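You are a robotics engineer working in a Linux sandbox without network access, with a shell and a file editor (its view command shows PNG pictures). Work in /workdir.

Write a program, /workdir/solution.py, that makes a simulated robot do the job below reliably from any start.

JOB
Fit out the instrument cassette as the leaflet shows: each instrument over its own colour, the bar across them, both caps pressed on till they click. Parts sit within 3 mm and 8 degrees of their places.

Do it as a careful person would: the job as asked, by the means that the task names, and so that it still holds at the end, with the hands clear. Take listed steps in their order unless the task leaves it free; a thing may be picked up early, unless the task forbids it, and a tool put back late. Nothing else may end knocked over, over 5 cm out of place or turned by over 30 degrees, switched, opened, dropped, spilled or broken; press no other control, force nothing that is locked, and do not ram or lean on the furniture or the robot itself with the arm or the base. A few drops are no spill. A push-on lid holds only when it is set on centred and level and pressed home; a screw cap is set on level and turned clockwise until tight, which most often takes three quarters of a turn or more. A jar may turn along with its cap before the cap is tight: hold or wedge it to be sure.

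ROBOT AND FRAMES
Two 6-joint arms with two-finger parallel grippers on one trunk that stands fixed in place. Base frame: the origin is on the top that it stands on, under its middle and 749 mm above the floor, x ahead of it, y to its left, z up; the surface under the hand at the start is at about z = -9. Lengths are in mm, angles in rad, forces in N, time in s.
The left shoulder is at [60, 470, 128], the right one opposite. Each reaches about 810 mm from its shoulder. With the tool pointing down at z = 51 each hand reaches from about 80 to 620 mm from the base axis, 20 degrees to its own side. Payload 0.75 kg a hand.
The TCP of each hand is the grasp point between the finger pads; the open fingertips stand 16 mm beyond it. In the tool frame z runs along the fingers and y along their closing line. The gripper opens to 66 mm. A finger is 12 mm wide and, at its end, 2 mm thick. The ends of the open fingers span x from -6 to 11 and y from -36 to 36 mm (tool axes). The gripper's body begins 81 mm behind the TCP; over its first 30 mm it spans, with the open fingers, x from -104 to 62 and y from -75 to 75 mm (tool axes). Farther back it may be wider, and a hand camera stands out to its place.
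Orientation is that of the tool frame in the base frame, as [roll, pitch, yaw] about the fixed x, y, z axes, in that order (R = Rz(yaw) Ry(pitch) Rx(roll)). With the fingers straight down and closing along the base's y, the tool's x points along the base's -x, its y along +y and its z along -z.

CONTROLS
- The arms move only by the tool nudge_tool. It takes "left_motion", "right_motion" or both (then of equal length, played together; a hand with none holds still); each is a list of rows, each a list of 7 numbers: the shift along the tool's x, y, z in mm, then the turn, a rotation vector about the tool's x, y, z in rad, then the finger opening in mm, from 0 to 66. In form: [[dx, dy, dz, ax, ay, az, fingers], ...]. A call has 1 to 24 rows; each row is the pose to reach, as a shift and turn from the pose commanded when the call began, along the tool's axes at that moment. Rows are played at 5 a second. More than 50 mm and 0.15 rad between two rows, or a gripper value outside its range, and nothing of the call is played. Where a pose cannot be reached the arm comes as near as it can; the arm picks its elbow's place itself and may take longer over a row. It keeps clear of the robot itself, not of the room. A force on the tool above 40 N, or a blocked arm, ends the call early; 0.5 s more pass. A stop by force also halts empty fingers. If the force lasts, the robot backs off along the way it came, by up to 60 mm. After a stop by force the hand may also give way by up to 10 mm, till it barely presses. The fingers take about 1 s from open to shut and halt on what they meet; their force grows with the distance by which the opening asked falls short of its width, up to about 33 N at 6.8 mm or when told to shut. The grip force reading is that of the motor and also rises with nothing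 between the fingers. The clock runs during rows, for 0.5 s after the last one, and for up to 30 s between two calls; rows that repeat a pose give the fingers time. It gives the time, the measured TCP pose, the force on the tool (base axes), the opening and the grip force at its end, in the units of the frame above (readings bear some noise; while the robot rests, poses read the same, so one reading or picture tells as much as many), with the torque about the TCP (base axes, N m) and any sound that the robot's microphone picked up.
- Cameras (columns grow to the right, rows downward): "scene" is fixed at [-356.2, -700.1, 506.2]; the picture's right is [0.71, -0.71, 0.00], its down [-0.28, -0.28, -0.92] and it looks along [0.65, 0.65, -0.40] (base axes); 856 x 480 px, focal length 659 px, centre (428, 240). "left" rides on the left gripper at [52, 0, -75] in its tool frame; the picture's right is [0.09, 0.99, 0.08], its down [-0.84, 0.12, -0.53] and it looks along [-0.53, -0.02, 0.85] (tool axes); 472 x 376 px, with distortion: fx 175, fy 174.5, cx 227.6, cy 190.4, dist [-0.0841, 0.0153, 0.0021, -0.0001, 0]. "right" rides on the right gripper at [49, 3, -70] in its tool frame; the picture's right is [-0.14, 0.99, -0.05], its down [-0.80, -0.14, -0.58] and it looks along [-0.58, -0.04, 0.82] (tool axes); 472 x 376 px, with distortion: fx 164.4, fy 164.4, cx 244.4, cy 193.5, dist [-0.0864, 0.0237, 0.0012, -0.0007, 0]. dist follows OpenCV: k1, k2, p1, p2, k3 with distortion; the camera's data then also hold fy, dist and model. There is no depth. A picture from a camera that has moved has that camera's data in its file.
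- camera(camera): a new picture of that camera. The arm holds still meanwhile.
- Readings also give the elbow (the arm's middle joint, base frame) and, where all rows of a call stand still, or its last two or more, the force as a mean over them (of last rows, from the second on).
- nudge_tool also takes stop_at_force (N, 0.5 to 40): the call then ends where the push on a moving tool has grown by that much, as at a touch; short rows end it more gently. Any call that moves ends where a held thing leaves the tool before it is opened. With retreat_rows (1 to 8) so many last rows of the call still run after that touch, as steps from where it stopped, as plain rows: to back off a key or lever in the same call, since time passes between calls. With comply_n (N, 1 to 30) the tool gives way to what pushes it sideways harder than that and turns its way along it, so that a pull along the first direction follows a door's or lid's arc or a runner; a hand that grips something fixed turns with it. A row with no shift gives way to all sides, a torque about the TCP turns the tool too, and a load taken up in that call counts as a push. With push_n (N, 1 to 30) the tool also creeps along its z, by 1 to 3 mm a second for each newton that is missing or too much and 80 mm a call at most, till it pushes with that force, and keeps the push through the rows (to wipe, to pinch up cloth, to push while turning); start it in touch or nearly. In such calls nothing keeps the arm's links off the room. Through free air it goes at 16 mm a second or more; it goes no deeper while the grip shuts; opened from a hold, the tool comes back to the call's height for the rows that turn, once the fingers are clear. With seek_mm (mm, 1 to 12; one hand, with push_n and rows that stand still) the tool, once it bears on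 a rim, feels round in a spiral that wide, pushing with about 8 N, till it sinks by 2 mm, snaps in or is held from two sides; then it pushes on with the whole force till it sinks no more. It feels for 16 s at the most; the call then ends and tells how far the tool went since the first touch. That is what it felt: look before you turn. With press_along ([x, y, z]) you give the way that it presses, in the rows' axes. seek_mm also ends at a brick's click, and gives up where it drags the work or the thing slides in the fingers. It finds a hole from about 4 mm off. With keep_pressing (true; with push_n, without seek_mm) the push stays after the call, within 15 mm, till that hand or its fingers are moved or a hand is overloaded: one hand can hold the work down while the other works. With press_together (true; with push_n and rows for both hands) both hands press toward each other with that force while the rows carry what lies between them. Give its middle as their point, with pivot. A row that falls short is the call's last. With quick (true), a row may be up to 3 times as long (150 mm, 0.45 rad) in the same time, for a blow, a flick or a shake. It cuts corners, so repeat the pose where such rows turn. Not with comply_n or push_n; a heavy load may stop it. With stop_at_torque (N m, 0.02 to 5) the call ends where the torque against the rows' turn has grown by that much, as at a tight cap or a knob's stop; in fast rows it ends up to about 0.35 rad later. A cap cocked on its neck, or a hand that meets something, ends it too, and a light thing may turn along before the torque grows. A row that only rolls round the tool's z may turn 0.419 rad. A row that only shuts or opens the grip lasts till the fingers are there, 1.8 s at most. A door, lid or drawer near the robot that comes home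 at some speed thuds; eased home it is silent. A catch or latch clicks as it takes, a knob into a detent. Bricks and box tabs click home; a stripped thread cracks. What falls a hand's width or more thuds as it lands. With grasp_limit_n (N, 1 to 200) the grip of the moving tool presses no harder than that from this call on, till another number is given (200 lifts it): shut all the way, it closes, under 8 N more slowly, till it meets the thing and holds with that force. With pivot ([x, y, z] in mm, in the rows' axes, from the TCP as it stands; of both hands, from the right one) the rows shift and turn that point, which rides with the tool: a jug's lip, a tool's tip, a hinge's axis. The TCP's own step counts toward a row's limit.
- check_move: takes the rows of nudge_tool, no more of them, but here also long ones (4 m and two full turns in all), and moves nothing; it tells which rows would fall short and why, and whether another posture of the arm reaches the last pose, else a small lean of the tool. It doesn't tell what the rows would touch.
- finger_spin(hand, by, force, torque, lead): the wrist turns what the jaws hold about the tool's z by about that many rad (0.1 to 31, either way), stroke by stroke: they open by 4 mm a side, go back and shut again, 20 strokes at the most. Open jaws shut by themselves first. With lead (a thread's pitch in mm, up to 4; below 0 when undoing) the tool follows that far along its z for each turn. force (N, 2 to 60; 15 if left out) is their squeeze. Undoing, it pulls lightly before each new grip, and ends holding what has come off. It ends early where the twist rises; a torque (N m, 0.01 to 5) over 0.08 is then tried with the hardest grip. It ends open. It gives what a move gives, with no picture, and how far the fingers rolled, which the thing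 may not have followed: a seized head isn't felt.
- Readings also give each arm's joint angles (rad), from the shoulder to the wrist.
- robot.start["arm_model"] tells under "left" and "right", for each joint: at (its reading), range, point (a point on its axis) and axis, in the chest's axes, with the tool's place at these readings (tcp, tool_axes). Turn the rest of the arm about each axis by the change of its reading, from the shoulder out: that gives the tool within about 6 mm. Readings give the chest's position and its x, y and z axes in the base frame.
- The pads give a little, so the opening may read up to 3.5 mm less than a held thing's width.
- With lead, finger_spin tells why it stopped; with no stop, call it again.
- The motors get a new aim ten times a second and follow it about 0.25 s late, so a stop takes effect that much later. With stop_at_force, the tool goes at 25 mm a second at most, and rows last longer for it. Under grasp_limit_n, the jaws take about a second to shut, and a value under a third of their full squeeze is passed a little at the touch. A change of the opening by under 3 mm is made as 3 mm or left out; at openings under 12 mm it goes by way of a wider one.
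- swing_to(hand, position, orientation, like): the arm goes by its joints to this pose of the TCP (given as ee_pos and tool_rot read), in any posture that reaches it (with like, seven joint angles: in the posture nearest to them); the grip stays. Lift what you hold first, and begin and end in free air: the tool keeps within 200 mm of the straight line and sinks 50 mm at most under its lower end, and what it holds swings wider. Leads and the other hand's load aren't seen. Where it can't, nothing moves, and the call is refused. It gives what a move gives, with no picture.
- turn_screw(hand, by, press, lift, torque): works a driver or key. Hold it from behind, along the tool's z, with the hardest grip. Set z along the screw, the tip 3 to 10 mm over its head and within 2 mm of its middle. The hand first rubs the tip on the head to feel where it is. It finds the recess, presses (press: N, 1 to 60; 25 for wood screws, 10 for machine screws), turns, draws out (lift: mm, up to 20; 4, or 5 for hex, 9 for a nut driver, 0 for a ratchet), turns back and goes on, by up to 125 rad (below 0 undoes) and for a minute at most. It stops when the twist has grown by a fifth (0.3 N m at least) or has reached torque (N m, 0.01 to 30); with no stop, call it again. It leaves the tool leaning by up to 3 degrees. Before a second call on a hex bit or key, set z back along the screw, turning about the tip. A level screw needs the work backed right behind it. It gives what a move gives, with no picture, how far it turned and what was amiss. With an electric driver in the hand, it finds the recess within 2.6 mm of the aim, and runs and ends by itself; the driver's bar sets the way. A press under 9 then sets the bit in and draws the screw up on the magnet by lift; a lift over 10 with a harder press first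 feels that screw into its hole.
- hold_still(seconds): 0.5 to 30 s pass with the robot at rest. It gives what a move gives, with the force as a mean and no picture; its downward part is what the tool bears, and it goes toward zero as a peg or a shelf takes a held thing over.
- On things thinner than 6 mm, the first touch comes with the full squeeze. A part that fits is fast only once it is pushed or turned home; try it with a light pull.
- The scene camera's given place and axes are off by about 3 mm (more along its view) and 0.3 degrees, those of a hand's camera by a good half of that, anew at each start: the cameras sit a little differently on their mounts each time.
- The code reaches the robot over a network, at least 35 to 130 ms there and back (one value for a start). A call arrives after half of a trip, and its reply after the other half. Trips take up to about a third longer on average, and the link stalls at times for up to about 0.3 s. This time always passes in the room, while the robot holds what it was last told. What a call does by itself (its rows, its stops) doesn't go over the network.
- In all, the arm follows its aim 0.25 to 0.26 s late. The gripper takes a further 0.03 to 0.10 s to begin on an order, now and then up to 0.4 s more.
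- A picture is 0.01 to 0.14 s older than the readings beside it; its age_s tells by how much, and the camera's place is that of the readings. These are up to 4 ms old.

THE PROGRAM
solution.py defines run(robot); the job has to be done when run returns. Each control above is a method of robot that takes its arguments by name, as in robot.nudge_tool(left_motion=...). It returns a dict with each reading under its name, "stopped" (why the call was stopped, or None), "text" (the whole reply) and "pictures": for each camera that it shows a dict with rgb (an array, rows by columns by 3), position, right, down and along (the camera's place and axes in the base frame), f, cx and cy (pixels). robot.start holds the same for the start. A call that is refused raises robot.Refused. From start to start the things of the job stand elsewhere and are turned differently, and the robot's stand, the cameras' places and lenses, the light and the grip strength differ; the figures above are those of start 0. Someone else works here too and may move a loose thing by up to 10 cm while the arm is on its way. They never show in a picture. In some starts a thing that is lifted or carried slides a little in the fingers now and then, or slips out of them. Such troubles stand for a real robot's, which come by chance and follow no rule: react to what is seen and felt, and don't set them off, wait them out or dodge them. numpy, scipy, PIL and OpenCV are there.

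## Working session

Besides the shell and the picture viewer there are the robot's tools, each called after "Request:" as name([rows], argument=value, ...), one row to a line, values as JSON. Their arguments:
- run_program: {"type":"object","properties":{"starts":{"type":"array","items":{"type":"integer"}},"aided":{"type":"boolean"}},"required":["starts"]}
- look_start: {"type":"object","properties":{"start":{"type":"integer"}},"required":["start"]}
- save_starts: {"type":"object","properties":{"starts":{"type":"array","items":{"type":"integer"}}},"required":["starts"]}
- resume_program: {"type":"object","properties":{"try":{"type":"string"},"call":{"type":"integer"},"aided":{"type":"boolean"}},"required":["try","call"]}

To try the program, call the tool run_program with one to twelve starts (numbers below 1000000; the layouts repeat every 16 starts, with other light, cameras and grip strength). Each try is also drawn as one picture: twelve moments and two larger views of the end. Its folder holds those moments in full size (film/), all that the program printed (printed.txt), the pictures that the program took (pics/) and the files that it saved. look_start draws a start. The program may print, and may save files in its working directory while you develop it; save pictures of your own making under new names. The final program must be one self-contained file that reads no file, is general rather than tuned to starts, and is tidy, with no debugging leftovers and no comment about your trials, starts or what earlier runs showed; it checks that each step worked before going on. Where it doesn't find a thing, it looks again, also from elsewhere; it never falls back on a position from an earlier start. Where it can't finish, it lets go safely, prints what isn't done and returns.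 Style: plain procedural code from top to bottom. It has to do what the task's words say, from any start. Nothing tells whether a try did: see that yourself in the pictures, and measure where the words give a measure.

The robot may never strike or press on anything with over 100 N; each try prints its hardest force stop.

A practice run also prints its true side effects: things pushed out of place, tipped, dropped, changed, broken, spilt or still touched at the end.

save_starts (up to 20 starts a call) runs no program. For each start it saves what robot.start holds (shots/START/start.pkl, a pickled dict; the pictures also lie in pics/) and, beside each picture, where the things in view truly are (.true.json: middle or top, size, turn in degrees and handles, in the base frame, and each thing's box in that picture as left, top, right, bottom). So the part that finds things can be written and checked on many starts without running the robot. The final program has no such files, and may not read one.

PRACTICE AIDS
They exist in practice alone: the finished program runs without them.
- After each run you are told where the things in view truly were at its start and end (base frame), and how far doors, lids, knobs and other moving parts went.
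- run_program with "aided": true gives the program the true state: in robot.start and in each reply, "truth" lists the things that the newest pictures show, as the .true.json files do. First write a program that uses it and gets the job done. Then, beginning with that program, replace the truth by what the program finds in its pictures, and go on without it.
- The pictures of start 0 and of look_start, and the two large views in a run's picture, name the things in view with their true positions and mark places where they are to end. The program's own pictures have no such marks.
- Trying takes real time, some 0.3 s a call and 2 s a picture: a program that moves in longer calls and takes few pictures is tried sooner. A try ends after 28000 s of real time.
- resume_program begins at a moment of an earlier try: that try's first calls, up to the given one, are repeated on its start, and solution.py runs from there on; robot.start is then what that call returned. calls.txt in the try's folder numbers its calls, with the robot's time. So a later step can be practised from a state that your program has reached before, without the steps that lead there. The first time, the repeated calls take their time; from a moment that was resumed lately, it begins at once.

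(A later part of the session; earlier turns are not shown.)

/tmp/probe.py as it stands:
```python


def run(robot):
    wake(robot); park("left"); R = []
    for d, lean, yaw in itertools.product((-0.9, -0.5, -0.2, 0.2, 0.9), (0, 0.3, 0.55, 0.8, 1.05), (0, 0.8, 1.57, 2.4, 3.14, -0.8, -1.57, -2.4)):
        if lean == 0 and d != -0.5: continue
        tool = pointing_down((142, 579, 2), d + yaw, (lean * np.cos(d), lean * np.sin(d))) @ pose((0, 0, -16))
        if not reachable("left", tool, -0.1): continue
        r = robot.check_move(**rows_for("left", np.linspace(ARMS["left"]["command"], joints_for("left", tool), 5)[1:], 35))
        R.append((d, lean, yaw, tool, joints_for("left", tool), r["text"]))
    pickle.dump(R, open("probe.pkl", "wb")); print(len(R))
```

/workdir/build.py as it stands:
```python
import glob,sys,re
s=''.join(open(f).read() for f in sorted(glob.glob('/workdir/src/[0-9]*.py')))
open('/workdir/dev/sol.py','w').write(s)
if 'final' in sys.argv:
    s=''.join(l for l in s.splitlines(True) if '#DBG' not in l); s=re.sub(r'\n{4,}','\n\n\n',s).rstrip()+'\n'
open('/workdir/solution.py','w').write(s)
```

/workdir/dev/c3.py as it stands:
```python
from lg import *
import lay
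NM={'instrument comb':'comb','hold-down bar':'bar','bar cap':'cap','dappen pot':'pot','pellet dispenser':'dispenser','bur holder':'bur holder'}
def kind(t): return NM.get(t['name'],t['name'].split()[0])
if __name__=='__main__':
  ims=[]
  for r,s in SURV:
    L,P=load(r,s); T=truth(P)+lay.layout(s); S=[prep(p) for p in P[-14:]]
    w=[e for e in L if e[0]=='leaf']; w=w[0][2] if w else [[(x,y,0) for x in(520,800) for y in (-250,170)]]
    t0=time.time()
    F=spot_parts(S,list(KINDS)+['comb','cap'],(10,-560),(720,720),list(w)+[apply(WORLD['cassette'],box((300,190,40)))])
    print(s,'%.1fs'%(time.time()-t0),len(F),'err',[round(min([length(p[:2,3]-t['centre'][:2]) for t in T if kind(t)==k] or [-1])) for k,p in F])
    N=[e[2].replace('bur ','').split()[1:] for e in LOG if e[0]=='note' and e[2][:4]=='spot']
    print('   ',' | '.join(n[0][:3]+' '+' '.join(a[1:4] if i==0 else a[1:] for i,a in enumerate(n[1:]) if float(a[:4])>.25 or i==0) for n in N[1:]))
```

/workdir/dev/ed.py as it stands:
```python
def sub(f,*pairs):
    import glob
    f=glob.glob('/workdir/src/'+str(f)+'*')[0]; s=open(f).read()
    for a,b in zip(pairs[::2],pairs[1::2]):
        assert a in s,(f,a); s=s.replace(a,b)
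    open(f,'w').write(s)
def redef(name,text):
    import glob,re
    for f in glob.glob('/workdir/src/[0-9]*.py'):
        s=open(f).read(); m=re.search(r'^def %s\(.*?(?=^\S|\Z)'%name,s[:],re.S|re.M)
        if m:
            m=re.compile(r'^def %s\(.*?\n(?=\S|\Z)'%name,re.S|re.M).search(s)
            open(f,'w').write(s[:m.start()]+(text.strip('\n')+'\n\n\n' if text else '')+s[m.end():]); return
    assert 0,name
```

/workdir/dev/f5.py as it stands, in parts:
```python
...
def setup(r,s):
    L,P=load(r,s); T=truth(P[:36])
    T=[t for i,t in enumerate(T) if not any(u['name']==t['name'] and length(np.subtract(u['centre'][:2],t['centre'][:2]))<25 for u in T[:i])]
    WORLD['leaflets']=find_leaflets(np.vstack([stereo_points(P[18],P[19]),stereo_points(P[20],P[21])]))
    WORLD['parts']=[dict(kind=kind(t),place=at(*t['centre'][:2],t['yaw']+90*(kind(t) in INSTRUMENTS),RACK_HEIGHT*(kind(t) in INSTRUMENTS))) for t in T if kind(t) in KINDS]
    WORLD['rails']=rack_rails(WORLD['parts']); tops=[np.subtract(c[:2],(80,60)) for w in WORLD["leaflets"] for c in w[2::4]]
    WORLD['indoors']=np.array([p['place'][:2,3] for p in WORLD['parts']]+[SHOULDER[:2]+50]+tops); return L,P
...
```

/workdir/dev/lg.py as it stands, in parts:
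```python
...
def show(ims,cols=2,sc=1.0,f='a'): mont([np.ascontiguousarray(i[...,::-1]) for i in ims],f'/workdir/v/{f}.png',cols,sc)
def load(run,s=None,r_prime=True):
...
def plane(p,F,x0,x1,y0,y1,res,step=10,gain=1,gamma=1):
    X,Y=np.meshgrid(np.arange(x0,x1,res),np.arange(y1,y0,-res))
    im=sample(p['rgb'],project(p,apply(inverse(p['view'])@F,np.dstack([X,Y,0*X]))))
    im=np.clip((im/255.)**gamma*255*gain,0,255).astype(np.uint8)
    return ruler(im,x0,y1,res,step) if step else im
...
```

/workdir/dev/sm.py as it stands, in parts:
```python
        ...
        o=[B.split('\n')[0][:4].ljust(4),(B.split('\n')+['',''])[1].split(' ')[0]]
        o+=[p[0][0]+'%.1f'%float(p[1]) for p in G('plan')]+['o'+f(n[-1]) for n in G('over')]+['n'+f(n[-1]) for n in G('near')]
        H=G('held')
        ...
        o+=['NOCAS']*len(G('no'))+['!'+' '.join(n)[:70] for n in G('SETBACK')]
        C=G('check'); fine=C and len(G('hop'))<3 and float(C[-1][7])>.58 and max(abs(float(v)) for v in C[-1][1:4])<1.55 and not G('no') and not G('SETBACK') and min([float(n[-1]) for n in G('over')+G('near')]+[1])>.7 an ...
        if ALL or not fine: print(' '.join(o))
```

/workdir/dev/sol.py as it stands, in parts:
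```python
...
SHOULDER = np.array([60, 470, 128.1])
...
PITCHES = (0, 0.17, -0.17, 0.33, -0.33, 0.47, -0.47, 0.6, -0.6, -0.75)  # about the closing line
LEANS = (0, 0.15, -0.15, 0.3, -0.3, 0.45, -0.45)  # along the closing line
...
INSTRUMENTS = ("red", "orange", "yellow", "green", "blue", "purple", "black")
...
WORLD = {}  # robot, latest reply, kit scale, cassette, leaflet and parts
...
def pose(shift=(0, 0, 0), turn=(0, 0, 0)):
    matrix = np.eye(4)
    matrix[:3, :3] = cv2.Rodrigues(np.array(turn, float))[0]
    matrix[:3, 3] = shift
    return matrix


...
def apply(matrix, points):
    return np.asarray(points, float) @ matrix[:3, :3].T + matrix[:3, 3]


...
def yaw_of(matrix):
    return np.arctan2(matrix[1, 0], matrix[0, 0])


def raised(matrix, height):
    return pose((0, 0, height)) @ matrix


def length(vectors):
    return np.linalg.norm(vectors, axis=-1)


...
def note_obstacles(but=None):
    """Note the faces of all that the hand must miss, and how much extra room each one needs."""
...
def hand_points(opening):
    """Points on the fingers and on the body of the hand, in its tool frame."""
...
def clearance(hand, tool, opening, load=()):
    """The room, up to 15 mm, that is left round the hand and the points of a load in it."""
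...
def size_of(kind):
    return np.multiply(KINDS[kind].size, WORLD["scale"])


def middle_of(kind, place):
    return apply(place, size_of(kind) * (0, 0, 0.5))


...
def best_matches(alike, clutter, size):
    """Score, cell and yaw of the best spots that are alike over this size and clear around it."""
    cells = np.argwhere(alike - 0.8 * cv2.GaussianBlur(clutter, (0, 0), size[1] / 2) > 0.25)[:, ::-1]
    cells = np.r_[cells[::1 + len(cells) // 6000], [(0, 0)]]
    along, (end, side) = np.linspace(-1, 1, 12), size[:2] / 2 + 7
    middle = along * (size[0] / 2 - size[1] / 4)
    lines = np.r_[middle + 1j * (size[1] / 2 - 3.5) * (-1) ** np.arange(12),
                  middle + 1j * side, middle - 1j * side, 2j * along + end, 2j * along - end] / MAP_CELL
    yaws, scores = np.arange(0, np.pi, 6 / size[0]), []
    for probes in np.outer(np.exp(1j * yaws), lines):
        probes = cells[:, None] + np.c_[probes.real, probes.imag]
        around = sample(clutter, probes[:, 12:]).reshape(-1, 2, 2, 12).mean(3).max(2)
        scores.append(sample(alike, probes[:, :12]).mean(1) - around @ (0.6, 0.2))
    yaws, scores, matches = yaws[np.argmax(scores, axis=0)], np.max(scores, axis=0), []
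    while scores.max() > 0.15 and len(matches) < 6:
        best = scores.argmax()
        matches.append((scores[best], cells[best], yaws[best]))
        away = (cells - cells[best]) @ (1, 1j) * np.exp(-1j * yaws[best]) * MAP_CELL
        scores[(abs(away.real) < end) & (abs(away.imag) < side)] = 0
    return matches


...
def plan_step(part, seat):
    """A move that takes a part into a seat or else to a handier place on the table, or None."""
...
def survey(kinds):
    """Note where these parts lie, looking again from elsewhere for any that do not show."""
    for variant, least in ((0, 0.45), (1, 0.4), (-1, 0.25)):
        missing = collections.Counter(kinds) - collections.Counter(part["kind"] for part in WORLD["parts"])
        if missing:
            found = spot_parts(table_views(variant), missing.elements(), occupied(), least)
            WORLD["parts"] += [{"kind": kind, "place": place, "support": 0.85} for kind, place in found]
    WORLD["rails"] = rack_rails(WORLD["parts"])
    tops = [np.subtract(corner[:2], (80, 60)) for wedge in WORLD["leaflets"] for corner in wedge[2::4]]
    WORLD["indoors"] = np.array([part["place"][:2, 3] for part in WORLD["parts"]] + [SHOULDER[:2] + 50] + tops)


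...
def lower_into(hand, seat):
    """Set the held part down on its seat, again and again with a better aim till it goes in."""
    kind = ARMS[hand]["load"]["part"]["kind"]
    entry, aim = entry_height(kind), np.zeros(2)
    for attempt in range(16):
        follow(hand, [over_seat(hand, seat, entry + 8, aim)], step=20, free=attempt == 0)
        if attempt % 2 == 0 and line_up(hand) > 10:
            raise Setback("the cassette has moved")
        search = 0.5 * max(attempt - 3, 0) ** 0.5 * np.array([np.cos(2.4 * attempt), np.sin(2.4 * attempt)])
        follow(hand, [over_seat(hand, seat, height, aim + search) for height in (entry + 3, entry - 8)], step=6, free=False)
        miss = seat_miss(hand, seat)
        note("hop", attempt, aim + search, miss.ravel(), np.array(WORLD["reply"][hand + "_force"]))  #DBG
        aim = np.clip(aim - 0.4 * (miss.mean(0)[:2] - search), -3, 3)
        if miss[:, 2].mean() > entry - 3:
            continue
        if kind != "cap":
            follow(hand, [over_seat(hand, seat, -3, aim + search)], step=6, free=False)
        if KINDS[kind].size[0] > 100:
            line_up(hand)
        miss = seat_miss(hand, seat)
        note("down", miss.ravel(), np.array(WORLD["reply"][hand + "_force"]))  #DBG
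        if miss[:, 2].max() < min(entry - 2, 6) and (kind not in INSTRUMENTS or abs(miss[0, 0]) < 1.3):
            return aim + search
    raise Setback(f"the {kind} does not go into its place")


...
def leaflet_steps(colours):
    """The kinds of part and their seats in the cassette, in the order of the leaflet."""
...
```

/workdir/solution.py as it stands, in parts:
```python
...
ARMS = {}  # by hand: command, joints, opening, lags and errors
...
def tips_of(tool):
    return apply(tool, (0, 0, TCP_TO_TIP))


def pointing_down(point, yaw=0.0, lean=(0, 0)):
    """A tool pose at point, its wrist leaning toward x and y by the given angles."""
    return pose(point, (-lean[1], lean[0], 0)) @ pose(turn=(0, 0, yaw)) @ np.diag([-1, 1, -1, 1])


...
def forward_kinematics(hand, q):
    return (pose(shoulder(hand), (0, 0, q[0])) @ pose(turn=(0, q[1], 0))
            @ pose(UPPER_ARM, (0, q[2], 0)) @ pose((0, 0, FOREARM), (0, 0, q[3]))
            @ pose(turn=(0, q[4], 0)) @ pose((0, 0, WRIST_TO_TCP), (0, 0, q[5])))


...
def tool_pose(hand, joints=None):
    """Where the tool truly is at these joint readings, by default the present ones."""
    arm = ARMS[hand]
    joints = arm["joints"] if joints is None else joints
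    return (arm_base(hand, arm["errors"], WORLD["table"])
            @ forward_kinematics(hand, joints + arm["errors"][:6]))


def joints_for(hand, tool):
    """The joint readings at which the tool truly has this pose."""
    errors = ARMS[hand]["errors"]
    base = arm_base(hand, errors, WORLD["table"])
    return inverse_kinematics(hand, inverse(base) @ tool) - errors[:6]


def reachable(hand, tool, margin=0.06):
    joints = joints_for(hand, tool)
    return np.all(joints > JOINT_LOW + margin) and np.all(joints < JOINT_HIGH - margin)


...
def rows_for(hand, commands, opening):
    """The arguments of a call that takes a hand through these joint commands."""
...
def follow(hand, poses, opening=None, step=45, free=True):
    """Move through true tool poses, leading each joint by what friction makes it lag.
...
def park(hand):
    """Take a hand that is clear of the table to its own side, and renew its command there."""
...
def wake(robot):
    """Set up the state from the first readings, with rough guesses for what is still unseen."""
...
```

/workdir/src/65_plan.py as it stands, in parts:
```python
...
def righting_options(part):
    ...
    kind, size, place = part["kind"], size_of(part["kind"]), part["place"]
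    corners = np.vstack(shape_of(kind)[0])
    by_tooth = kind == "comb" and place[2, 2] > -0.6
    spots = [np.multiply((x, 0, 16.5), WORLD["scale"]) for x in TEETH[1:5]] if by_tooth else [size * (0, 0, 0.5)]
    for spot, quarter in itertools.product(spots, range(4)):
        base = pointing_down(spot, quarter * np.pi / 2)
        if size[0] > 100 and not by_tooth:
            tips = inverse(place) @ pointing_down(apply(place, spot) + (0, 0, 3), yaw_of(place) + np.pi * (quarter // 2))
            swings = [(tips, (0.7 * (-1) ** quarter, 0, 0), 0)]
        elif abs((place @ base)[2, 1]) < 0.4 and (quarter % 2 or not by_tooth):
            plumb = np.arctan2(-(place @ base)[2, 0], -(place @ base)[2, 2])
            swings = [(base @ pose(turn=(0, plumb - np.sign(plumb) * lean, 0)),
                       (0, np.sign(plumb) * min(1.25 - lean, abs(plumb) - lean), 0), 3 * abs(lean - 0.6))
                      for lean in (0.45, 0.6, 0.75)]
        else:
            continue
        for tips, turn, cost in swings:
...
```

```bash
cd /workdir/dev && cat > f6.py <<'E'
from f5 import *
L,P=setup(19,1); p=[p for p in WORLD['parts'] if p['kind']=='cap' and p['place'][0,3]<200][0]; note_obstacles(p)
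R=pickle.load(open('../runs/020_start1/probe.pkl','rb')); D={}
for d,l,y,t,q,x in R:
    import re
    m=re.search(r'short by ([\d.]+)',x)
    D.setdefault((d,l),['q%.2f,%.2f'%tuple(q[1:3])]).append('%.1f:%s/%d'%(y,'OK' if not m else ('b' if 'body' in x else 'r')+'%d'%float(m.group(1)),clearance('left',raised(t,3),35)))
for k in D: print(k,' '.join(D[k]))
print([x for *_,x in R if 'body' in x][20][:600])
E
python3 f6.py
```

```text
(-0.9, 0.3) q-0.41,2.82 0.0:b80/-17 0.8:b61/-13 1.6:b20/-9 2.4:b62/-33 3.1:b81/-25 -0.8:b81/-12 -1.6:b35/-57 -2.4:b80/-17
(-0.9, 0.55) q-0.22,2.80 0.0:b82/-18 0.8:b51/-6 1.6:b46/-9 2.4:b72/-17 3.1:b81/-18 -0.8:b78/-15 -1.6:b80/-56 -2.4:b32/-30
(-0.9, 0.8) q0.03,2.74 0.0:b72/-25 0.8:b42/-12 1.6:b47/-8 2.4:b78/-18 3.1:b75/-17 -0.8:b78/-16 -1.6:b80/-45 -2.4:b27/-38
(-0.9, 1.05) q0.29,2.65 0.0:b66/-63 0.8:b37/-47 1.6:b37/-37 2.4:b70/-35 3.1:b70/-30 -0.8:b71/-47 -1.6:b71/-37 -2.4:b55/-35
(-0.5, 0) q-0.45,2.80 0.0:b71/-25 0.8:b48/-25 1.6:b6/-57 2.4:b63/-62 3.1:b71/-32 -0.8:b72/-14 -1.6:b22/-53 -2.4:b73/-25
(-0.5, 0.3) q-0.31,2.75 0.0:b67/-12 0.8:b30/-13 1.6:b21/-38 2.4:b66/-46 3.1:b66/-12 -0.8:b67/-10 -1.6:b66/-39 -2.4:b69/-34
(-0.5, 0.55) q-0.11,2.68 0.0:b58/-4 0.8:b18/0 1.6:b28/-22 2.4:b65/-29 3.1:b63/-4 -0.8:b64/-4 -1.6:b64/-16 -2.4:b12/-31
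(-0.5, 0.8) q0.12,2.59 0.0:b47/-25 0.8:b15/-12 1.6:b15/-8 2.4:b55/-11 3.1:b55/-3 -0.8:b52/-12 -1.6:b53/-8 -2.4:b5/-13
(-0.5, 1.05) q0.34,2.49 0.0:b41/-63 0.8:OK/-47 1.6:b3/-37 2.4:b47/-35 3.1:b47/-30 -0.8:b46/-47 -1.6:OK/-37 -2.4:OK/-35
(-0.2, 0.3) q-0.26,2.70 0.0:b55/-19 0.8:b7/-18 1.6:b29/-56 2.4:b64/-46 3.1:b65/-19 -0.8:b63/-8 -1.6:b65/-10 -2.4:b4/-37
(-0.2, 0.55) q-0.05,2.60 0.0:b38/-14 0.8:OK/-14 1.6:b21/-48 2.4:b53/-40 3.1:b53/-14 -0.8:b52/-4 -1.6:b52/-4 -2.4:OK/-15
(-0.2, 0.8) q0.17,2.50 0.0:b27/-25 0.8:OK/-12 1.6:b5/-40 2.4:b38/-31 3.1:b36/-7 -0.8:b36/-12 -1.6:b26/-8 -2.4:OK/-7
(-0.2, 1.05) q0.38,2.39 0.0:b14/-63 0.8:OK/-47 1.6:OK/-37 2.4:b30/-35 3.1:b27/-30 -0.8:b26/-47 -1.6:OK/-37 -2.4:OK/-35
(0.2, 0.3) q-0.20,2.65 0.0:b29/-29 0.8:OK/-56 1.6:b43/-70 2.4:b49/-38 3.1:b53/-29 -0.8:b56/-28 -1.6:b57/-20 -2.4:OK/-26
(0.2, 0.55) q0.01,2.53 0.0:b9/-31 0.8:OK/-58 1.6:b22/-72 2.4:b28/-41 3.1:b13/-31 -0.8:b35/-29 -1.6:b35/-21 -2.4:OK/-28
(0.2, 0.8) q0.22,2.40 0.0:OK/-32 0.8:OK/-59 1.6:OK/-73 2.4:b14/-49 3.1:OK/-32 -0.8:b20/-31 -1.6:OK/-23 -2.4:OK/-30
(0.2, 1.05) q0.42,2.29 0.0:OK/-63 0.8:OK/-59 1.6:OK/-74 2.4:OK/-52 3.1:OK/-32 -0.8:OK/-47 -1.6:OK/-37 -2.4:OK/-35
(0.9, 0.3) q-0.17,2.62 0.0:OK/-75 0.8:b19/-93 1.6:b45/-75 2.4:b45/-48 -0.8:b33/-47 -1.6:b47/-61 -2.4:b48/-44
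(0.9, 0.55) q0.05,2.47 0.0:OK/-98 0.8:OK/-112 1.6:b16/-98 2.4:OK/-85 -0.8:b8/-87 -1.6:b17/-98 -2.4:OK/-88
(0.9, 0.8) q0.26,2.33 0.0:OK/-128 0.8:OK/-127 1.6:OK/-128 2.4:OK/-120 -0.8:OK/-121 -1.6:OK/-128 -2.4:OK/-122
(0.9, 1.05) q0.46,2.21 0.0:OK/-149 0.8:OK/-147 1.6:OK/-149 2.4:OK/-147 -0.8:OK/-148 -1.6:OK/-149 -2.4:OK/-148
left hand would fall short: row 4 (row 4: the arm would meet the robot's body; short by 75.0 mm and 0.489 rad; no clear posture reaches the last pose from here)
```

```bash
cd /workdir/dev && cat > f7.py <<'E'
from lg import *
R=pickle.load(open('../runs/020_start1/probe.pkl','rb')); ok=np.array(['short by' not in r[5] for r in R]); out=[]
for op in (35,66,80):
  PT=np.array([apply(r[3],np.vstack(hand_points(op)))-(60,470,0) for r in R])
  for sh in ('box','cyl'):
    for a,b,h in itertools.product(range(50,125,8),range(50,125,8) if sh=='box' else [0],(20,40,60,80,100,130,170)):
        d=length(np.maximum(abs(PT)-(a,b,h),0)) if sh=='box' else np.hypot(np.maximum(length(PT[...,:2])-a,0),np.maximum(PT[...,2]-h,0))
        d=d.min(1); e=[((d>m)!=ok).sum() for m in np.sort(d)]; out.append((min(e),op,sh,a,b,h,round(np.sort(d)[np.argmin(e)],1)))
print(ok.sum(),len(ok)); [print(*o) for o in sorted(out)[:8]]
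L,P=load(19,1); show([plane(P[22],pose((0,0,z)),-60,260,340,660,.7,50,gain=2.2) for z in (0,18)],2)
E
python3 f7.py
```

```text
48 164
6 35 cyl 66 0 40 55.6
6 35 cyl 74 0 40 47.6
6 35 cyl 82 0 40 39.6
6 35 cyl 90 0 40 31.6
6 35 cyl 98 0 40 23.7
6 35 cyl 98 0 60 23.6
6 35 cyl 106 0 60 15.6
6 35 cyl 114 0 60 7.6
```

View /workdir/v/a.png

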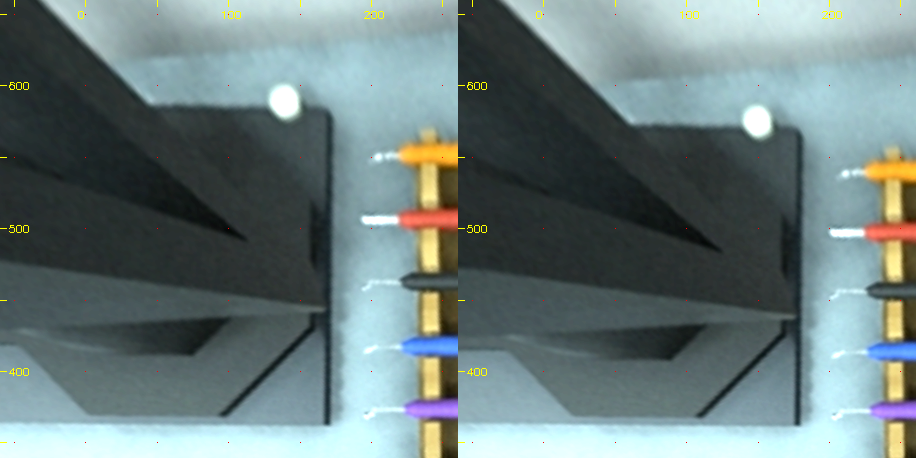

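```bash
cd /workdir/dev && cat > f8.py <<'E'
from lg import *
L,P=load(19,1)
show([plane(P[i],pose(),420,800,520,900,.95,50,gain=g) for i,g in ((18,1.6),(27,2),(28,2.2))],3)
print([P[i]['view'][:3,3] for i in (18,27,28)])
E
python3 f8.py
```

```text
[array([275.76, 187.27, 184.12]), array([400.01, 359.54, 300.59]), array([274.96, 371.74, 278.78])]
```

View /workdir/v/a.png

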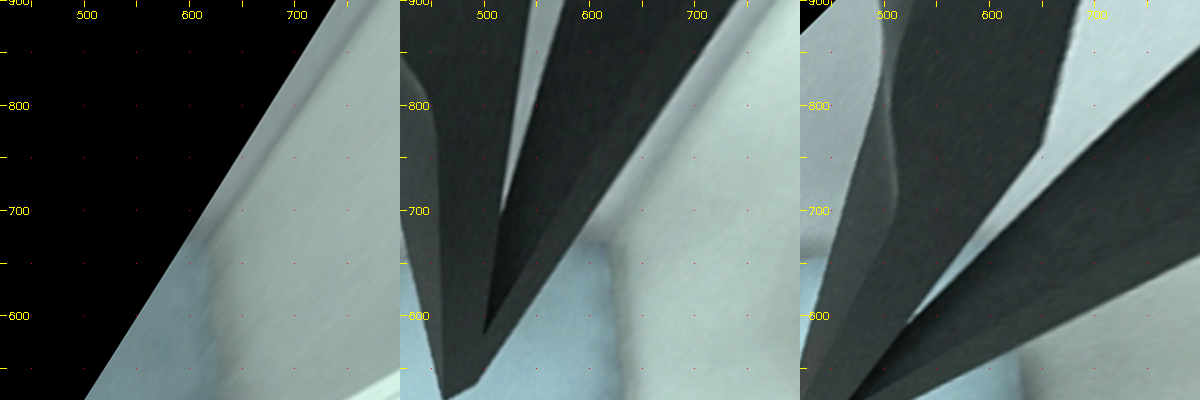

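```bash
cd /workdir && python3 - <<'E'
import sys; sys.path.insert(0,'dev')
from lg import *
load(19,1)
open('/tmp/probe.py','w').write('''

def run(robot):
    wake(robot); ARMS["left"]["errors"] = np.array(%s); WORLD["table"] = %f; park("left"); R = []; g = np.random.default_rng(0)
    while len(R) < 260:
        d, lean, yaw, op = g.uniform(-0.8, 0.2), g.uniform(0, 0.7), g.uniform(0.1, 1.5) + np.pi * g.integers(2), g.choice([27, 35, 60])
        tool = pointing_down((142 + g.uniform(-3, 15), 579 + g.uniform(-3, 10), g.choice([3, 10, 30, 60])), yaw, (lean * np.cos(d), lean * np.sin(d))) @ pose((0, 0, -16))
        if not reachable("left", tool, 0): continue
        r = robot.check_move(**rows_for("left", np.linspace(ARMS["left"]["command"], joints_for("left", tool), 5)[1:], float(op)))
        R.append((d, lean, op, forward_kinematics("left", joints_for("left", tool)), joints_for("left", tool), r["text"], tool))
    pickle.dump(R, open("probe.pkl", "wb"))
    for y in (560, 620, 635, 645, 655, 665, 675, 685, 695, 705):
        follow("left", [pointing_down((280, y, 90), np.pi / 2, (0, -0.9)) @ pose((0, 0, -16))], 0, step=10 if y > 630 else 45, free=False)
        t = tips_of(tool_pose("left")); print(y, t.round(1), WORLD["reply"]["left_force"])
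        if t[1] < y - 7: break
'''%(ARMS['left']['errors'].tolist(),WORLD['table']))
E
python3 build.py; cat /tmp/probe.py >> solution.py
```

```text
(no output)
```

Request:
run_program(starts=[1], aided=true)

```text
start 1: the program crashed; ended at 49 s after 268 calls; force stops 1, the hardest at 60 N; side effects: none; picture: runs/021_start1/film.png
truly, at the start (base frame, mm): instrument comb middle [97.0, 139.0, 1.0], turned 24.0 degrees; instrument comb middle [210.0, -183.0, 1.0], turned 34.0 degrees; red mirror middle [276.0, 499.0, 10.0], turned -89.0 degrees; orange probe middle [276.0, 540.0, 10.0], turned -89.0 degrees; yellow explorer middle [283.0, 292.0, 10.0], turned 91.0 degrees; green scaler middle [281.0, 332.0, 10.0], turned -89.0 degrees; blue plugger middle [279.0, 416.0, 10.0], turned -89.0 degrees; purple burnisher middle [281.0, 375.0, 10.0], turned -89.0 degrees; black excavator middle [278.0, 458.0, 10.0], turned -89.0 degrees; dappen pot middle [146.0, -39.0, 7.0], turned 90.0 degrees; bur holder middle [69.0, -224.0, 11.0], turned -45.0 degrees; pellet dispenser middle [304.0, -250.0, 7.0], turned -59.0 degrees; hold-down bar middle [210.0, -107.0, -4.0], turned 12.0 degrees; bar cap middle [385.0, 607.0, -2.0], turned 96.0 degrees; bar cap middle [142.0, 579.0, -2.0], turned 1.0 degrees; model premolar middle [395.0, -491.0, 20.0], turned -84.0 degrees
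truly, at the end (base frame, mm): instrument comb middle [97.0, 139.0, 1.0], turned 24.0 degrees; instrument comb middle [210.0, -183.0, 1.0], turned 34.0 degrees; red mirror middle [276.0, 499.0, 10.0], turned -89.0 degrees; orange probe middle [276.0, 540.0, 10.0], turned -89.0 degrees; yellow explorer middle [283.0, 292.0, 10.0], turned 91.0 degrees; green scaler middle [281.0, 332.0, 10.0], turned -89.0 degrees; blue plugger middle [279.0, 416.0, 10.0], turned -89.0 degrees; purple burnisher middle [281.0, 375.0, 10.0], turned -89.0 degrees; black excavator middle [278.0, 458.0, 10.0], turned -89.0 degrees; dappen pot middle [146.0, -39.0, 7.0], turned 90.0 degrees; bur holder middle [69.0, -224.0, 11.0], turned -45.0 degrees; pellet dispenser middle [304.0, -250.0, 7.0], turned -59.0 degrees; hold-down bar middle [210.0, -107.0, -4.0], turned 12.0 degrees; bar cap middle [385.0, 607.0, -2.0], turned 96.0 degrees; bar cap middle [142.0, 579.0, -2.0], turned 1.0 degrees; model premolar middle [395.0, -491.0, 20.0], turned -84.0 degrees
560 [279.9 559.5  88.7] [2.5, -1.1, 5.8]
620 [279.5 619.2  88.1] [11.0, -3.1, -2.6]
635 [279.8 634.4  88.4] [12.0, -2.2, -4.1]
645 [279.6 644.7  87.9] [11.3, -1.2, -2.3]
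655 [280.5 651.2  88.4] [-5.5, -14.5, -1.3]
Traceback (most recent call last):
  File "solution.py", line 1627, in run
    follow("left", [pointing_down((280, y, 90), np.pi / 2, (0, -0.9)) @ pose((0, 0, -16))], 0, step=10 if y > 630 else 45, free=False)
    ~~~~~~^^^^^^^^^^^^^^^^^^^^^^^^^^^^^^^^^^^^^^^^^^^^^^^^^^^^^^^^^^^^^^^^^^^^^^^^^^^^^^^^^^^^^^^^^^^^^^^^^^^^^^^^^^^^^^^^^^^^^^^^^^^^
  File "solution.py", line 299, in follow
    drive(hand, commands, opening, step, rest=1 + int(abs(joints - arm["joints"]).max() > 0.1))
    ~~~~~^^^^^^^^^^^^^^^^^^^^^^^^^^^^^^^^^^^^^^^^^^^^^^^^^^^^^^^^^^^^^^^^^^^^^^^^^^^^^^^^^^^^^^
  File "solution.py", line 273, in drive
    raise Setback(f"the {hand} arm stopped: {stop}")
<run_path>.Setback: the left arm stopped: stopped in row 4 (left hand): the force on the tool passed its limit at 60 N (the readings are from after the stop); the commanded pose is now the measured one
```

```bash
cd /workdir/dev && cat > f7.py <<'E'
from lg import *
from scipy.optimize import minimize
A=pickle.load(open('../runs/020_start1/probe.pkl','rb')); B=pickle.load(open('../runs/021_start1/probe.pkl','rb'))
R=A+B; ok=np.array(['short by' not in r[5] for r in R]); op=np.array([35]*len(A)+[r[2] for r in B]); T=np.array([r[3] for r in R]); print(ok.mean(),[ok[op==o].mean() for o in (27,35,60)])
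out=[]
for o in (None,0,35,66):
    PT=np.array([apply(r[3],np.vstack(hand_points(int(w if o is None else o))))-(60,470,0) for r,w in zip(R,op)])
    for cx,a,h in itertools.product((0,-20,-40),range(0,125,16),(-20,0,20,40,60,80,100,130)):
        d=np.hypot(np.maximum(length(PT[...,:2]-(cx,0))-a,0),np.maximum(PT[...,2]-h,0)).min(1); e=((d>np.sort(d)[:,None])!=ok).sum(1); out.append((e.min(),o or -1,cx,a,h,round(np.sort(d)[np.argmin(e)],1)))
[print(*o) for o in sorted(out)[:6]]
# accepted poses nearest to the cap
for r,k in zip(B,ok[len(A):]):
    t=tips_of(r[6])
    if k and t[2]<11 and length(t[:2]-(142,579))<9: print(np.round(r[:3],2),t.round(),'yaw',round((yaw_of(r[6]))%(2*np.pi)-np.pi,2))
E
python3 f7.py | head -30
```

```text
0.38443396226415094 [np.float64(0.43956043956043955), np.float64(0.3588709677419355), np.float64(0.4)]
31 35 0 96 60 24.4
33 -1 0 96 60 24.4
33 35 0 112 60 9.8
36 -1 0 112 60 9.6
39 35 0 64 40 57.6
40 66 0 112 80 3.6
[-0.02  0.62 35.  ] [149. 579.  10.] yaw 1.07
[-0.29  0.57 27.  ] [149. 578.  10.] yaw 0.49
[-0.03  0.57 35.  ] [144. 581.  10.] yaw 0.74
[-0.18  0.41 35.  ] [149. 584.  10.] yaw 0.62
[ 0.08  0.66 35.  ] [148. 578.   3.] yaw 0.56
[ 0.08  0.42 35.  ] [145. 581.   3.] yaw 1.24
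[-0.14  0.5  27.  ] [146. 582.  10.] yaw -2.45
[-0.03  0.34 60.  ] [147. 577.  10.] yaw 0.9
[-0.22  0.36 60.  ] [146. 587.  10.] yaw -2.29
[-0.04  0.53 35.  ] [146. 580.   3.] yaw 0.94
[-0.12  0.56 35.  ] [149. 576.   3.] yaw 1.06
[ 0.07  0.52 27.  ] [142. 582.   3.] yaw 0.43
[-0.44  0.58 35.  ] [146. 586.  10.] yaw -2.33
[-0.11  0.69 60.  ] [139. 584.   3.] yaw -1.98
[ 0.18  0.53 35.  ] [139. 586.   3.] yaw 1.01
[-0.14  0.4  35.  ] [146. 579.  10.] yaw -2.58
[ 0.01  0.23 27.  ] [149. 576.   3.] yaw 0.9
[ 0.1   0.63 60.  ] [146. 583.  10.] yaw -1.76
[ 0.17  0.19 60.  ] [142. 587.   3.] yaw -2.11
[-0.19  0.42 27.  ] [147. 580.   3.] yaw -2.46
```

```bash
cd /workdir/dev && cat > f9.py <<'E'
from f5 import *
from scipy.optimize import differential_evolution as de
A=pickle.load(open('../runs/020_start1/probe.pkl','rb')); B=pickle.load(open('../runs/021_start1/probe.pkl','rb'))
R=A+B; ok=np.array(['short by' not in r[5] for r in R]); T=np.array([r[3] for r in R])
def gap(T,x):
    a,b,r,a2,b2,r2,h,c=x
    P=np.array([(c,a,b,1),(c,-a,b,1),(c,a2,b2,1),(c,-a2,b2,1)]); W=(T@P.T).transpose(0,2,1)[...,:3]-(60,470,0)
    return (np.hypot(length(W[...,:2]),np.maximum(W[...,2]-h,0))-(r,r,r2,r2)).min(1)
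f=lambda x:np.logaddexp(0,-gap(T,x)*(2*ok-1)*1.5).sum()
x=de(f,[(0,70),(-40,20),(60,170),(0,90),(-150,-20),(60,200),(-40,140),(-20,20)],seed=1,maxiter=300,tol=1e-4).x; print(x,((gap(T,x)>0)!=ok).sum())
L,P=setup(19,1); p=[p for p in WORLD['parts'] if p['kind']=='cap' and p['place'][0,3]<200][0]; note_obstacles(p)
WORLD['indoors']=np.vstack([WORLD['indoors'],np.linspace((142,579),(385,607),12)]); O=[]
for yaw,pi,le,off in itertools.product(np.arange(0,6.28,.13),np.arange(-.8,.81,.1),np.arange(-.45,.46,.15),(0,4,-4)):
    if abs(np.sin(yaw-.8))>.7: continue
    t=pointing_down((142,579,3+5*abs(pi)+8*abs(le)),yaw)@pose((off,0,0),(le,0,0))@pose(turn=(0,pi,0))@pose((0,0,-16))
    g=gap(forward_kinematics('left',joints_for('left',t))[None],x)[0]
    if g>-4: c=clearance('left',t,35); O.append((min(3*g,c),g,c,yaw,pi,le,off))
O=np.array(sorted(O,reverse=True)); print(O[O[:,6]==0][:5]); print(O[O[:,6]!=0][:6])
E
python3 f9.py | head -30
```

```text
[ 36.92 -25.58 137.5   16.49 -86.64 157.09  50.41   0.01] 33
[[-3.81 -1.19 -3.81  0.52  0.4  -0.45  0.  ]
 [-5.76 -1.35 -5.76  3.51 -0.6   0.45  0.  ]
 [-7.09 -0.14 -7.09  0.39  0.6  -0.45  0.  ]
 [-7.8   1.85 -7.8   3.64 -0.5   0.45  0.  ]
 [-9.26  4.66 -9.26  3.77 -0.4   0.45  0.  ]]
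[[-3.29 -1.1  -2.63  3.38 -0.7   0.45  4.  ]
 [-3.65 -0.22 -3.65  0.39  0.5  -0.45 -4.  ]
 [-3.85  0.09 -3.85  0.65  0.2  -0.45 -4.  ]
 [-4.42 -1.47 -0.32  0.52  0.3  -0.45 -4.  ]
 [-5.31  2.82 -5.31  0.52  0.4  -0.45 -4.  ]
 [-6.68  2.61 -6.68  3.51 -0.6   0.45  4.  ]]
```

```bash
cd /workdir/dev && python3 - <<'E'
s=open('f9.py').read()
s=s.replace("x=de(f,","x=np.array([36.92,-25.58,137.5,16.49,-86.64,157.09,50.41,0]) #")
s=s.replace("itertools.product(np.arange(0,6.28,.13),np.arange(-.8,.81,.1),np.arange(-.45,.46,.15),(0,4,-4))","itertools.product(np.arange(0,6.28,.26),PITCHES,LEANS,(17,-17))").replace("    if abs(np.sin(yaw-.8))>.7: continue\n","").replace("pose((off,0,0),(le,0,0))","pose((0,off,0),(le,0,0))").replace("8*abs(le)","33*abs(le)*.8").replace("t,35)","t,66)").replace("print(O[O[:,6]==0][:5]); print(O[O[:,6]!=0][:6])","print(O[O[:,5]==0][:6]); print(O[O[:,5]!=0][:8])")
open('f9.py','w').write(s)
E
python3 f9.py | head -30
```

```text
[[-14.92  -1.06 -14.92   3.38  -0.75   0.    17.  ]
 [-23.92  -0.07 -23.92   3.64  -0.33   0.    17.  ]
 [-24.84   1.18 -24.84   0.52   0.33   0.   -17.  ]
 [-28.87   5.38 -28.87   3.64  -0.47   0.    17.  ]
 [-30.07   6.65 -30.07   0.52   0.47   0.   -17.  ]
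 [-30.87  -0.75 -30.87   3.12  -0.75   0.   -17.  ]]
[[ -1.69   2.67  -1.69   0.52   0.47  -0.45 -17.  ]
 [ -2.38   6.48  -2.38   3.64  -0.6    0.45  17.  ]
 [ -2.71   7.98  -2.71   0.52   0.6   -0.45 -17.  ]
 [ -2.99   5.89  -2.99   4.16  -0.33   0.45  17.  ]
 [ -3.46  -1.15  -2.03   4.16  -0.17   0.45  17.  ]
 [ -3.51   3.83  -3.51   0.52   0.47  -0.3  -17.  ]
 [ -3.79  10.47  -3.79   3.9   -0.47   0.45  17.  ]
 [ -4.55  12.19  -4.55   3.64  -0.75   0.45  17.  ]]
```

```bash
cd /workdir && cat > /tmp/e.py <<'E'
import sys; sys.path.insert(0,'/workdir/dev')
from ed import *
sub('68','''    WORLD["indoors"] = np.array([part["place"][:2, 3] for part in WORLD["parts"]] + [SHOULDER[:2] + 50] + tops)
''','''    inside = ConvexHull([part["place"][:2, 3] for part in WORLD["parts"]] + [(110, 520), (0, 0), (450, 0)] + tops)
    WORLD["indoors"] = np.vstack([np.linspace(*ends, 6) for ends in inside.points[inside.simplices]])
''')
sub('70','range(16)','range(12)')
E
python3 /tmp/e.py; python3 build.py; cat > dev/g1.py <<'E'
from f5 import *
L,P=setup(19,8); S={k:s for k,s in leaflet_steps(INSTRUMENTS)}
for k,face,z in (('comb',(1.571,0,0),6.65),('comb',(3.14,0,0),10.2),('bar',(1.571,0,0),7.7),('cap',(1.571,0,0),9.7),('cap',(3.14,0,0),7.8),('pot',(-1.571,0,0),14),('bur holder',(0,1.571,0),17.6),('dispenser',(1.571,0,0),13.2)):
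    p=[p for p in WORLD['parts'] if p['kind']==k][0]; p['place']=pose((*p['place'][:2,3],z),(0,0,.4))@pose(turn=face)@pose(size_of(k)*(0,0,-.5))
    t0=time.time(); b=plan_step(p,S[k])
    if not b: print(k,'none'); continue
    pk=p['place']@b['approach']; pt=b['target']@b['grip']
    print(k,'%.1fs'%(time.time()-t0),b['hand'],round(b['cost'],1),'w%.1f'%b['width'],'pick',tips_of(pk)-middle_of(k,p['place'])*(1,1,0),pk[2,:3],'put',tips_of(pt).round(),pt[2,:3],'up',b['target'][2,:3])
E
cd dev; python3 g1.py 2>&1 | tail -12
```

```text
comb 0.2s right 31.4 w12.8 pick [13.54  0.79  4.17] [-0.56  0.   -0.83] put [196. -93.  15.] [ 0.61  0.   -0.8 ] up [0.   0.32 0.95]
comb 0.2s left 30.0 w13.1 pick [ 0.  -0.  10.2] [-0. -0. -1.] put [160. 140.  12.] [ 0.   -0.64 -0.76] up [-0.    0.65 -0.76]
bar 0.1s right 30.2 w11.2 pick [0.  0.  7.7] [-0.  0. -1.] put [ 340. -320.    9.] [ 0.   -0.64 -0.76] up [0.   0.76 0.64]
cap 0.5s left 37.7 w19.3 pick [-0.66  1.56  7.22] [ 0.56 -0.   -0.83] put [178. -61.   8.] [-0.61  0.   -0.8 ] up [0.   0.32 0.95]
cap 0.2s left 30.3 w19.3 pick [1.56 0.66 5.32] [ 0.56  0.   -0.83] put [178. -61.   9.] [-0.61  0.   -0.8 ] up [-0.95  0.   -0.32]
pot 0.3s right 30.0 w27.5 pick [ 0.66 -1.56 11.52] [-0.56  0.   -0.83] put [199. -78.  17.] [ 0.61 -0.   -0.8 ] up [-0.   -0.32  0.95]
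bur holder 0.1s right 30.5 w20.2 pick [-1.2  -0.51 14.9 ] [ 0.43  0.   -0.9 ] put [178. -78.  16.] [-0.72  0.   -0.7 ] up [-0.32  0.    0.95]
dispenser 0.1s right 30.1 w26.1 pick [-0.66  1.56 10.72] [-0.56  0.   -0.83] put [159. -79.  16.] [ 0.61  0.   -0.8 ] up [0.   0.32 0.95]
```

```bash
cd /workdir && sed -i 's/(0.7 \* (-1) \*\* quarter/(0.78 * (-1) ** quarter/' src/65_plan.py && python3 build.py && python3 - <<'E'
s=open('/workdir/dev/sm.py').read()
s=s.replace("""        o+=[p[0][0]+'%.1f'%float(p[1]) for p in G('plan')]""","""        o+=['L%s(%s)'%(l[0],' '.join(['%d'%float(v) for v in l[1:4]]+['%.1f'%float(v) for v in l[4:7]]+[f(l[7])])) for l in G('lies')]+['trav%d'%max(map(float,t)) for t in G('travel') if max(map(float,t))<0 and max(map(float,t))>-1e9]+['refu%d'%len(G('refused'))]*bool(G('refused'))
        o+=[p[0][0]+'%.1f'%float(p[1]) for p in G('plan')]""")
s=s.replace("C=G('check'); fine=C and","C=G('check') or G('heard') and [[0]*7+[1]]; fine=C and not G('lies') and not any('trav' in x for x in o) and float(G('plan')[0][1])<4 and").replace("len(G('hop'))<3","len(G('hop'))<4").replace("<1.55","<1.9").replace(">.58",">.5")
open('/workdir/dev/sm.py','w').write(s)
E
```

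```text
(no output)
```

Request:
run_program(starts=[8,4,5,7], aided=true)

```text
start 8: the program ran to its end; ended at 780 s after 561 calls; force stops 0; side effects: none; picture: runs/022_start8/film.png
truly, at the start (base frame, mm): instrument comb middle [182.0, -7.0, 2.0], turned -82.0 degrees; instrument comb middle [130.0, -276.0, 2.0], turned -93.0 degrees; red mirror middle [376.0, 466.0, 11.0], turned 87.0 degrees; orange probe middle [367.0, 267.0, 11.0], turned 87.0 degrees; yellow explorer middle [374.0, 426.0, 11.0], turned -93.0 degrees; green scaler middle [371.0, 346.0, 11.0], turned 87.0 degrees; blue plugger middle [369.0, 307.0, 11.0], turned 87.0 degrees; purple burnisher middle [372.0, 386.0, 11.0], turned 87.0 degrees; black excavator middle [364.0, 228.0, 11.0], turned -93.0 degrees; dappen pot middle [472.0, -255.0, 8.0], turned -150.0 degrees; bur holder middle [460.0, -400.0, 12.0], turned -119.0 degrees; pellet dispenser middle [264.0, -264.0, 8.0], turned 66.0 degrees; hold-down bar middle [355.0, -206.0, -2.0], turned -4.0 degrees; bar cap middle [238.0, 168.0, 0.0], turned 29.0 degrees; bar cap middle [597.0, 368.0, 0.0], turned 17.0 degrees; instrument cassette middle [350.0, 38.0, 15.0], turned -90.0 degrees
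truly, at the end (base frame, mm): instrument comb middle [383.0, 62.0, 6.0], turned 90.0 degrees; instrument comb middle [319.0, 62.0, 6.0], turned 90.0 degrees; red mirror middle [353.0, 138.0, 11.0], turned -89.0 degrees; orange probe middle [351.0, 112.0, 11.0], turned -89.0 degrees; yellow explorer middle [351.0, 88.0, 11.0], turned -89.0 degrees; green scaler middle [352.0, 62.0, 11.0], turned -89.0 degrees; blue plugger middle [350.0, 36.0, 11.0], turned -89.0 degrees; purple burnisher middle [349.0, 11.0, 11.0], turned -90.0 degrees; black excavator middle [352.0, -15.0, 11.0], turned -90.0 degrees; dappen pot middle [406.0, -75.0, 12.0], turned -148.0 degrees; bur holder middle [351.0, -75.0, 16.0], turned 90.0 degrees; pellet dispenser middle [296.0, -76.0, 12.0], turned -90.0 degrees; hold-down bar middle [351.0, 63.0, 23.0], turned -90.0 degrees; bar cap middle [350.0, 165.0, 37.0], turned 119.0 degrees; bar cap middle [351.0, -39.0, 37.0], turned -39.0 degrees; model premolar middle [300.0, -465.0, 25.0], turned -107.0 degrees
593 Trying again: the bar has moved
The cassette is fitted out.

start 4: the program ran to its end; ended at 756 s after 548 calls; force stops 0; side effects: none; picture: runs/022_start4/film.png
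truly, at the start (base frame, mm): instrument comb middle [472.0, 12.0, 9.0], turned 89.0 degrees; instrument comb middle [133.0, -9.0, 9.0], turned 93.0 degrees; red mirror middle [278.0, 406.0, 18.0], turned -109.0 degrees; orange probe middle [252.0, 329.0, 18.0], turned -109.0 degrees; yellow explorer middle [239.0, 290.0, 18.0], turned 71.0 degrees; green scaler middle [292.0, 444.0, 18.0], turned -109.0 degrees; blue plugger middle [319.0, 520.0, 18.0], turned -109.0 degrees; purple burnisher middle [266.0, 366.0, 18.0], turned -109.0 degrees; black excavator middle [305.0, 482.0, 18.0], turned -109.0 degrees; dappen pot middle [297.0, -167.0, 15.0], turned 92.0 degrees; bur holder middle [524.0, -360.0, 19.0], turned 105.0 degrees; pellet dispenser middle [353.0, -372.0, 15.0], turned -91.0 degrees; hold-down bar middle [362.0, -236.0, 5.0], turned 29.0 degrees; bar cap middle [521.0, 540.0, 6.0], turned 24.0 degrees; bar cap middle [402.0, 309.0, 6.0], turned 106.0 degrees; instrument cassette middle [350.0, 64.0, 22.0], turned -89.0 degrees
truly, at the end (base frame, mm): instrument comb middle [317.0, 89.0, 13.0], turned -89.0 degrees; instrument comb middle [383.0, 90.0, 13.0], turned 91.0 degrees; red mirror middle [351.0, 168.0, 18.0], turned -89.0 degrees; orange probe middle [350.0, 141.0, 18.0], turned -89.0 degrees; yellow explorer middle [351.0, 115.0, 18.0], turned -89.0 degrees; green scaler middle [350.0, 89.0, 18.0], turned -89.0 degrees; blue plugger middle [350.0, 63.0, 18.0], turned -90.0 degrees; purple burnisher middle [350.0, 37.0, 18.0], turned -89.0 degrees; black excavator middle [351.0, 11.0, 18.0], turned -89.0 degrees; dappen pot middle [408.0, -51.0, 19.0], turned -33.0 degrees; bur holder middle [352.0, -51.0, 23.0], turned -89.0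 degrees; pellet dispenser middle [295.0, -52.0, 19.0], turned -179.0 degrees; hold-down bar middle [350.0, 91.0, 30.0], turned 91.0 degrees; bar cap middle [521.0, 540.0, 6.0], turned 24.0 degrees; bar cap middle [402.0, 309.0, 6.0], turned 106.0 degrees; model molar middle [329.0, -472.0, 30.0], turned -89.0 degrees
599 Trying again: the bar does not sit right
Stopped, as the bar was not found. Not fitted: bar, cap, cap.

start 5: the program ran to its end; ended at 709 s after 522 calls; force stops 0; side effects: none; picture: runs/022_start5/film.png
truly, at the start (base frame, mm): instrument comb middle [299.0, -118.0, 2.0], turned -8.0 degrees; instrument comb middle [144.0, -6.0, 2.0], turned 83.0 degrees; red mirror middle [458.0, 403.0, 11.0], turned -113.0 degrees; orange probe middle [504.0, 511.0, 11.0], turned -113.0 degrees; yellow explorer middle [415.0, 295.0, 11.0], turned 67.0 degrees; green scaler middle [489.0, 475.0, 11.0], turned -113.0 degrees; blue plugger middle [474.0, 440.0, 11.0], turned -113.0 degrees; purple burnisher middle [445.0, 367.0, 11.0], turned -113.0 degrees; black excavator middle [429.0, 331.0, 11.0], turned -113.0 degrees; dappen pot middle [604.0, -153.0, 8.0], turned 92.0 degrees; bur holder middle [112.0, -262.0, 12.0], turned 121.0 degrees; pellet dispenser middle [281.0, -292.0, 8.0], turned -63.0 degrees; hold-down bar middle [319.0, -206.0, -2.0], turned -22.0 degrees; bar cap middle [264.0, 286.0, 0.0], turned -76.0 degrees; bar cap middle [156.0, 349.0, 0.0], turned -77.0 degrees; instrument cassette middle [369.0, 91.0, 15.0], turned -91.0 degrees
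truly, at the end (base frame, mm): instrument comb middle [406.0, 110.0, 6.0], turned -92.0 degrees; instrument comb middle [343.0, 112.0, 6.0], turned -92.0 degrees; red mirror middle [377.0, 186.0, 11.0], turned -92.0 degrees; orange probe middle [375.0, 160.0, 11.0], turned -92.0 degrees; yellow explorer middle [375.0, 136.0, 11.0], turned -92.0 degrees; green scaler middle [374.0, 111.0, 11.0], turned -92.0 degrees; blue plugger middle [374.0, 86.0, 11.0], turned -92.0 degrees; purple burnisher middle [374.0, 60.0, 11.0], turned -92.0 degrees; black excavator middle [371.0, 36.0, 11.0], turned -92.0 degrees; dappen pot middle [424.0, -26.0, 12.0], turned 130.0 degrees; bur holder middle [371.0, -24.0, 16.0], turned -92.0 degrees; pellet dispenser middle [317.0, -24.0, 12.0], turned -91.0 degrees; hold-down bar middle [374.0, 112.0, 23.0], turned -92.0 degrees; bar cap middle [377.0, 212.0, 37.0], turned 179.0 degrees; bar cap middle [371.0, 11.0, 37.0], turned 72.0 degrees; model molar middle [340.0, -421.0, 23.0], turned -95.0 degrees
The cassette is fitted out.

start 7: the program ran to its end; ended at 711 s after 537 calls; force stops 0; side effects: none; picture: runs/022_start7/film.png
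truly, at the start (base frame, mm): instrument comb middle [339.0, -92.0, 9.0], turned 3.0 degrees; instrument comb middle [413.0, -164.0, 9.0], turned 2.0 degrees; red mirror middle [261.0, 366.0, 18.0], turned -92.0 degrees; orange probe middle [267.0, 531.0, 18.0], turned -92.0 degrees; yellow explorer middle [263.0, 448.0, 18.0], turned 88.0 degrees; green scaler middle [257.0, 282.0, 18.0], turned 88.0 degrees; blue plugger middle [265.0, 490.0, 18.0], turned -92.0 degrees; purple burnisher middle [258.0, 324.0, 18.0], turned -92.0 degrees; black excavator middle [262.0, 407.0, 18.0], turned -92.0 degrees; dappen pot middle [496.0, -95.0, 15.0], turned -9.0 degrees; bur holder middle [440.0, -265.0, 19.0], turned 157.0 degrees; pellet dispenser middle [231.0, 20.0, 15.0], turned -48.0 degrees; hold-down bar middle [289.0, -197.0, 4.0], turned 1.0 degrees; bar cap middle [428.0, 589.0, 6.0], turned 76.0 degrees; bar cap middle [497.0, 158.0, 6.0], turned 57.0 degrees; instrument cassette middle [379.0, 99.0, 22.0], turned -89.0 degrees
truly, at the end (base frame, mm): instrument comb middle [415.0, 122.0, 13.0], turned 91.0 degrees; instrument comb middle [348.0, 121.0, 13.0], turned -89.0 degrees; red mirror middle [379.0, 201.0, 18.0], turned -89.0 degrees; orange probe middle [381.0, 174.0, 18.0], turned -89.0 degrees; yellow explorer middle [382.0, 148.0, 18.0], turned -89.0 degrees; green scaler middle [381.0, 121.0, 18.0], turned -89.0 degrees; blue plugger middle [382.0, 94.0, 18.0], turned -89.0 degrees; purple burnisher middle [382.0, 67.0, 18.0], turned -89.0 degrees; black excavator middle [383.0, 42.0, 18.0], turned -89.0 degrees; dappen pot middle [442.0, -22.0, 19.0], turned 77.0 degrees; bur holder middle [384.0, -23.0, 23.0], turned -89.0 degrees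; pellet dispenser middle [327.0, -25.0, 19.0], turned -178.0 degrees; hold-down bar middle [381.0, 121.0, 31.0], turned 91.0 degrees; bar cap middle [379.0, 228.0, 45.0], turned -88.0 degrees; bar cap middle [384.0, 15.0, 45.0], turned -44.0 degrees; model molar middle [377.0, -441.0, 29.0], turned -57.0 degrees
The cassette is fitted out.
```

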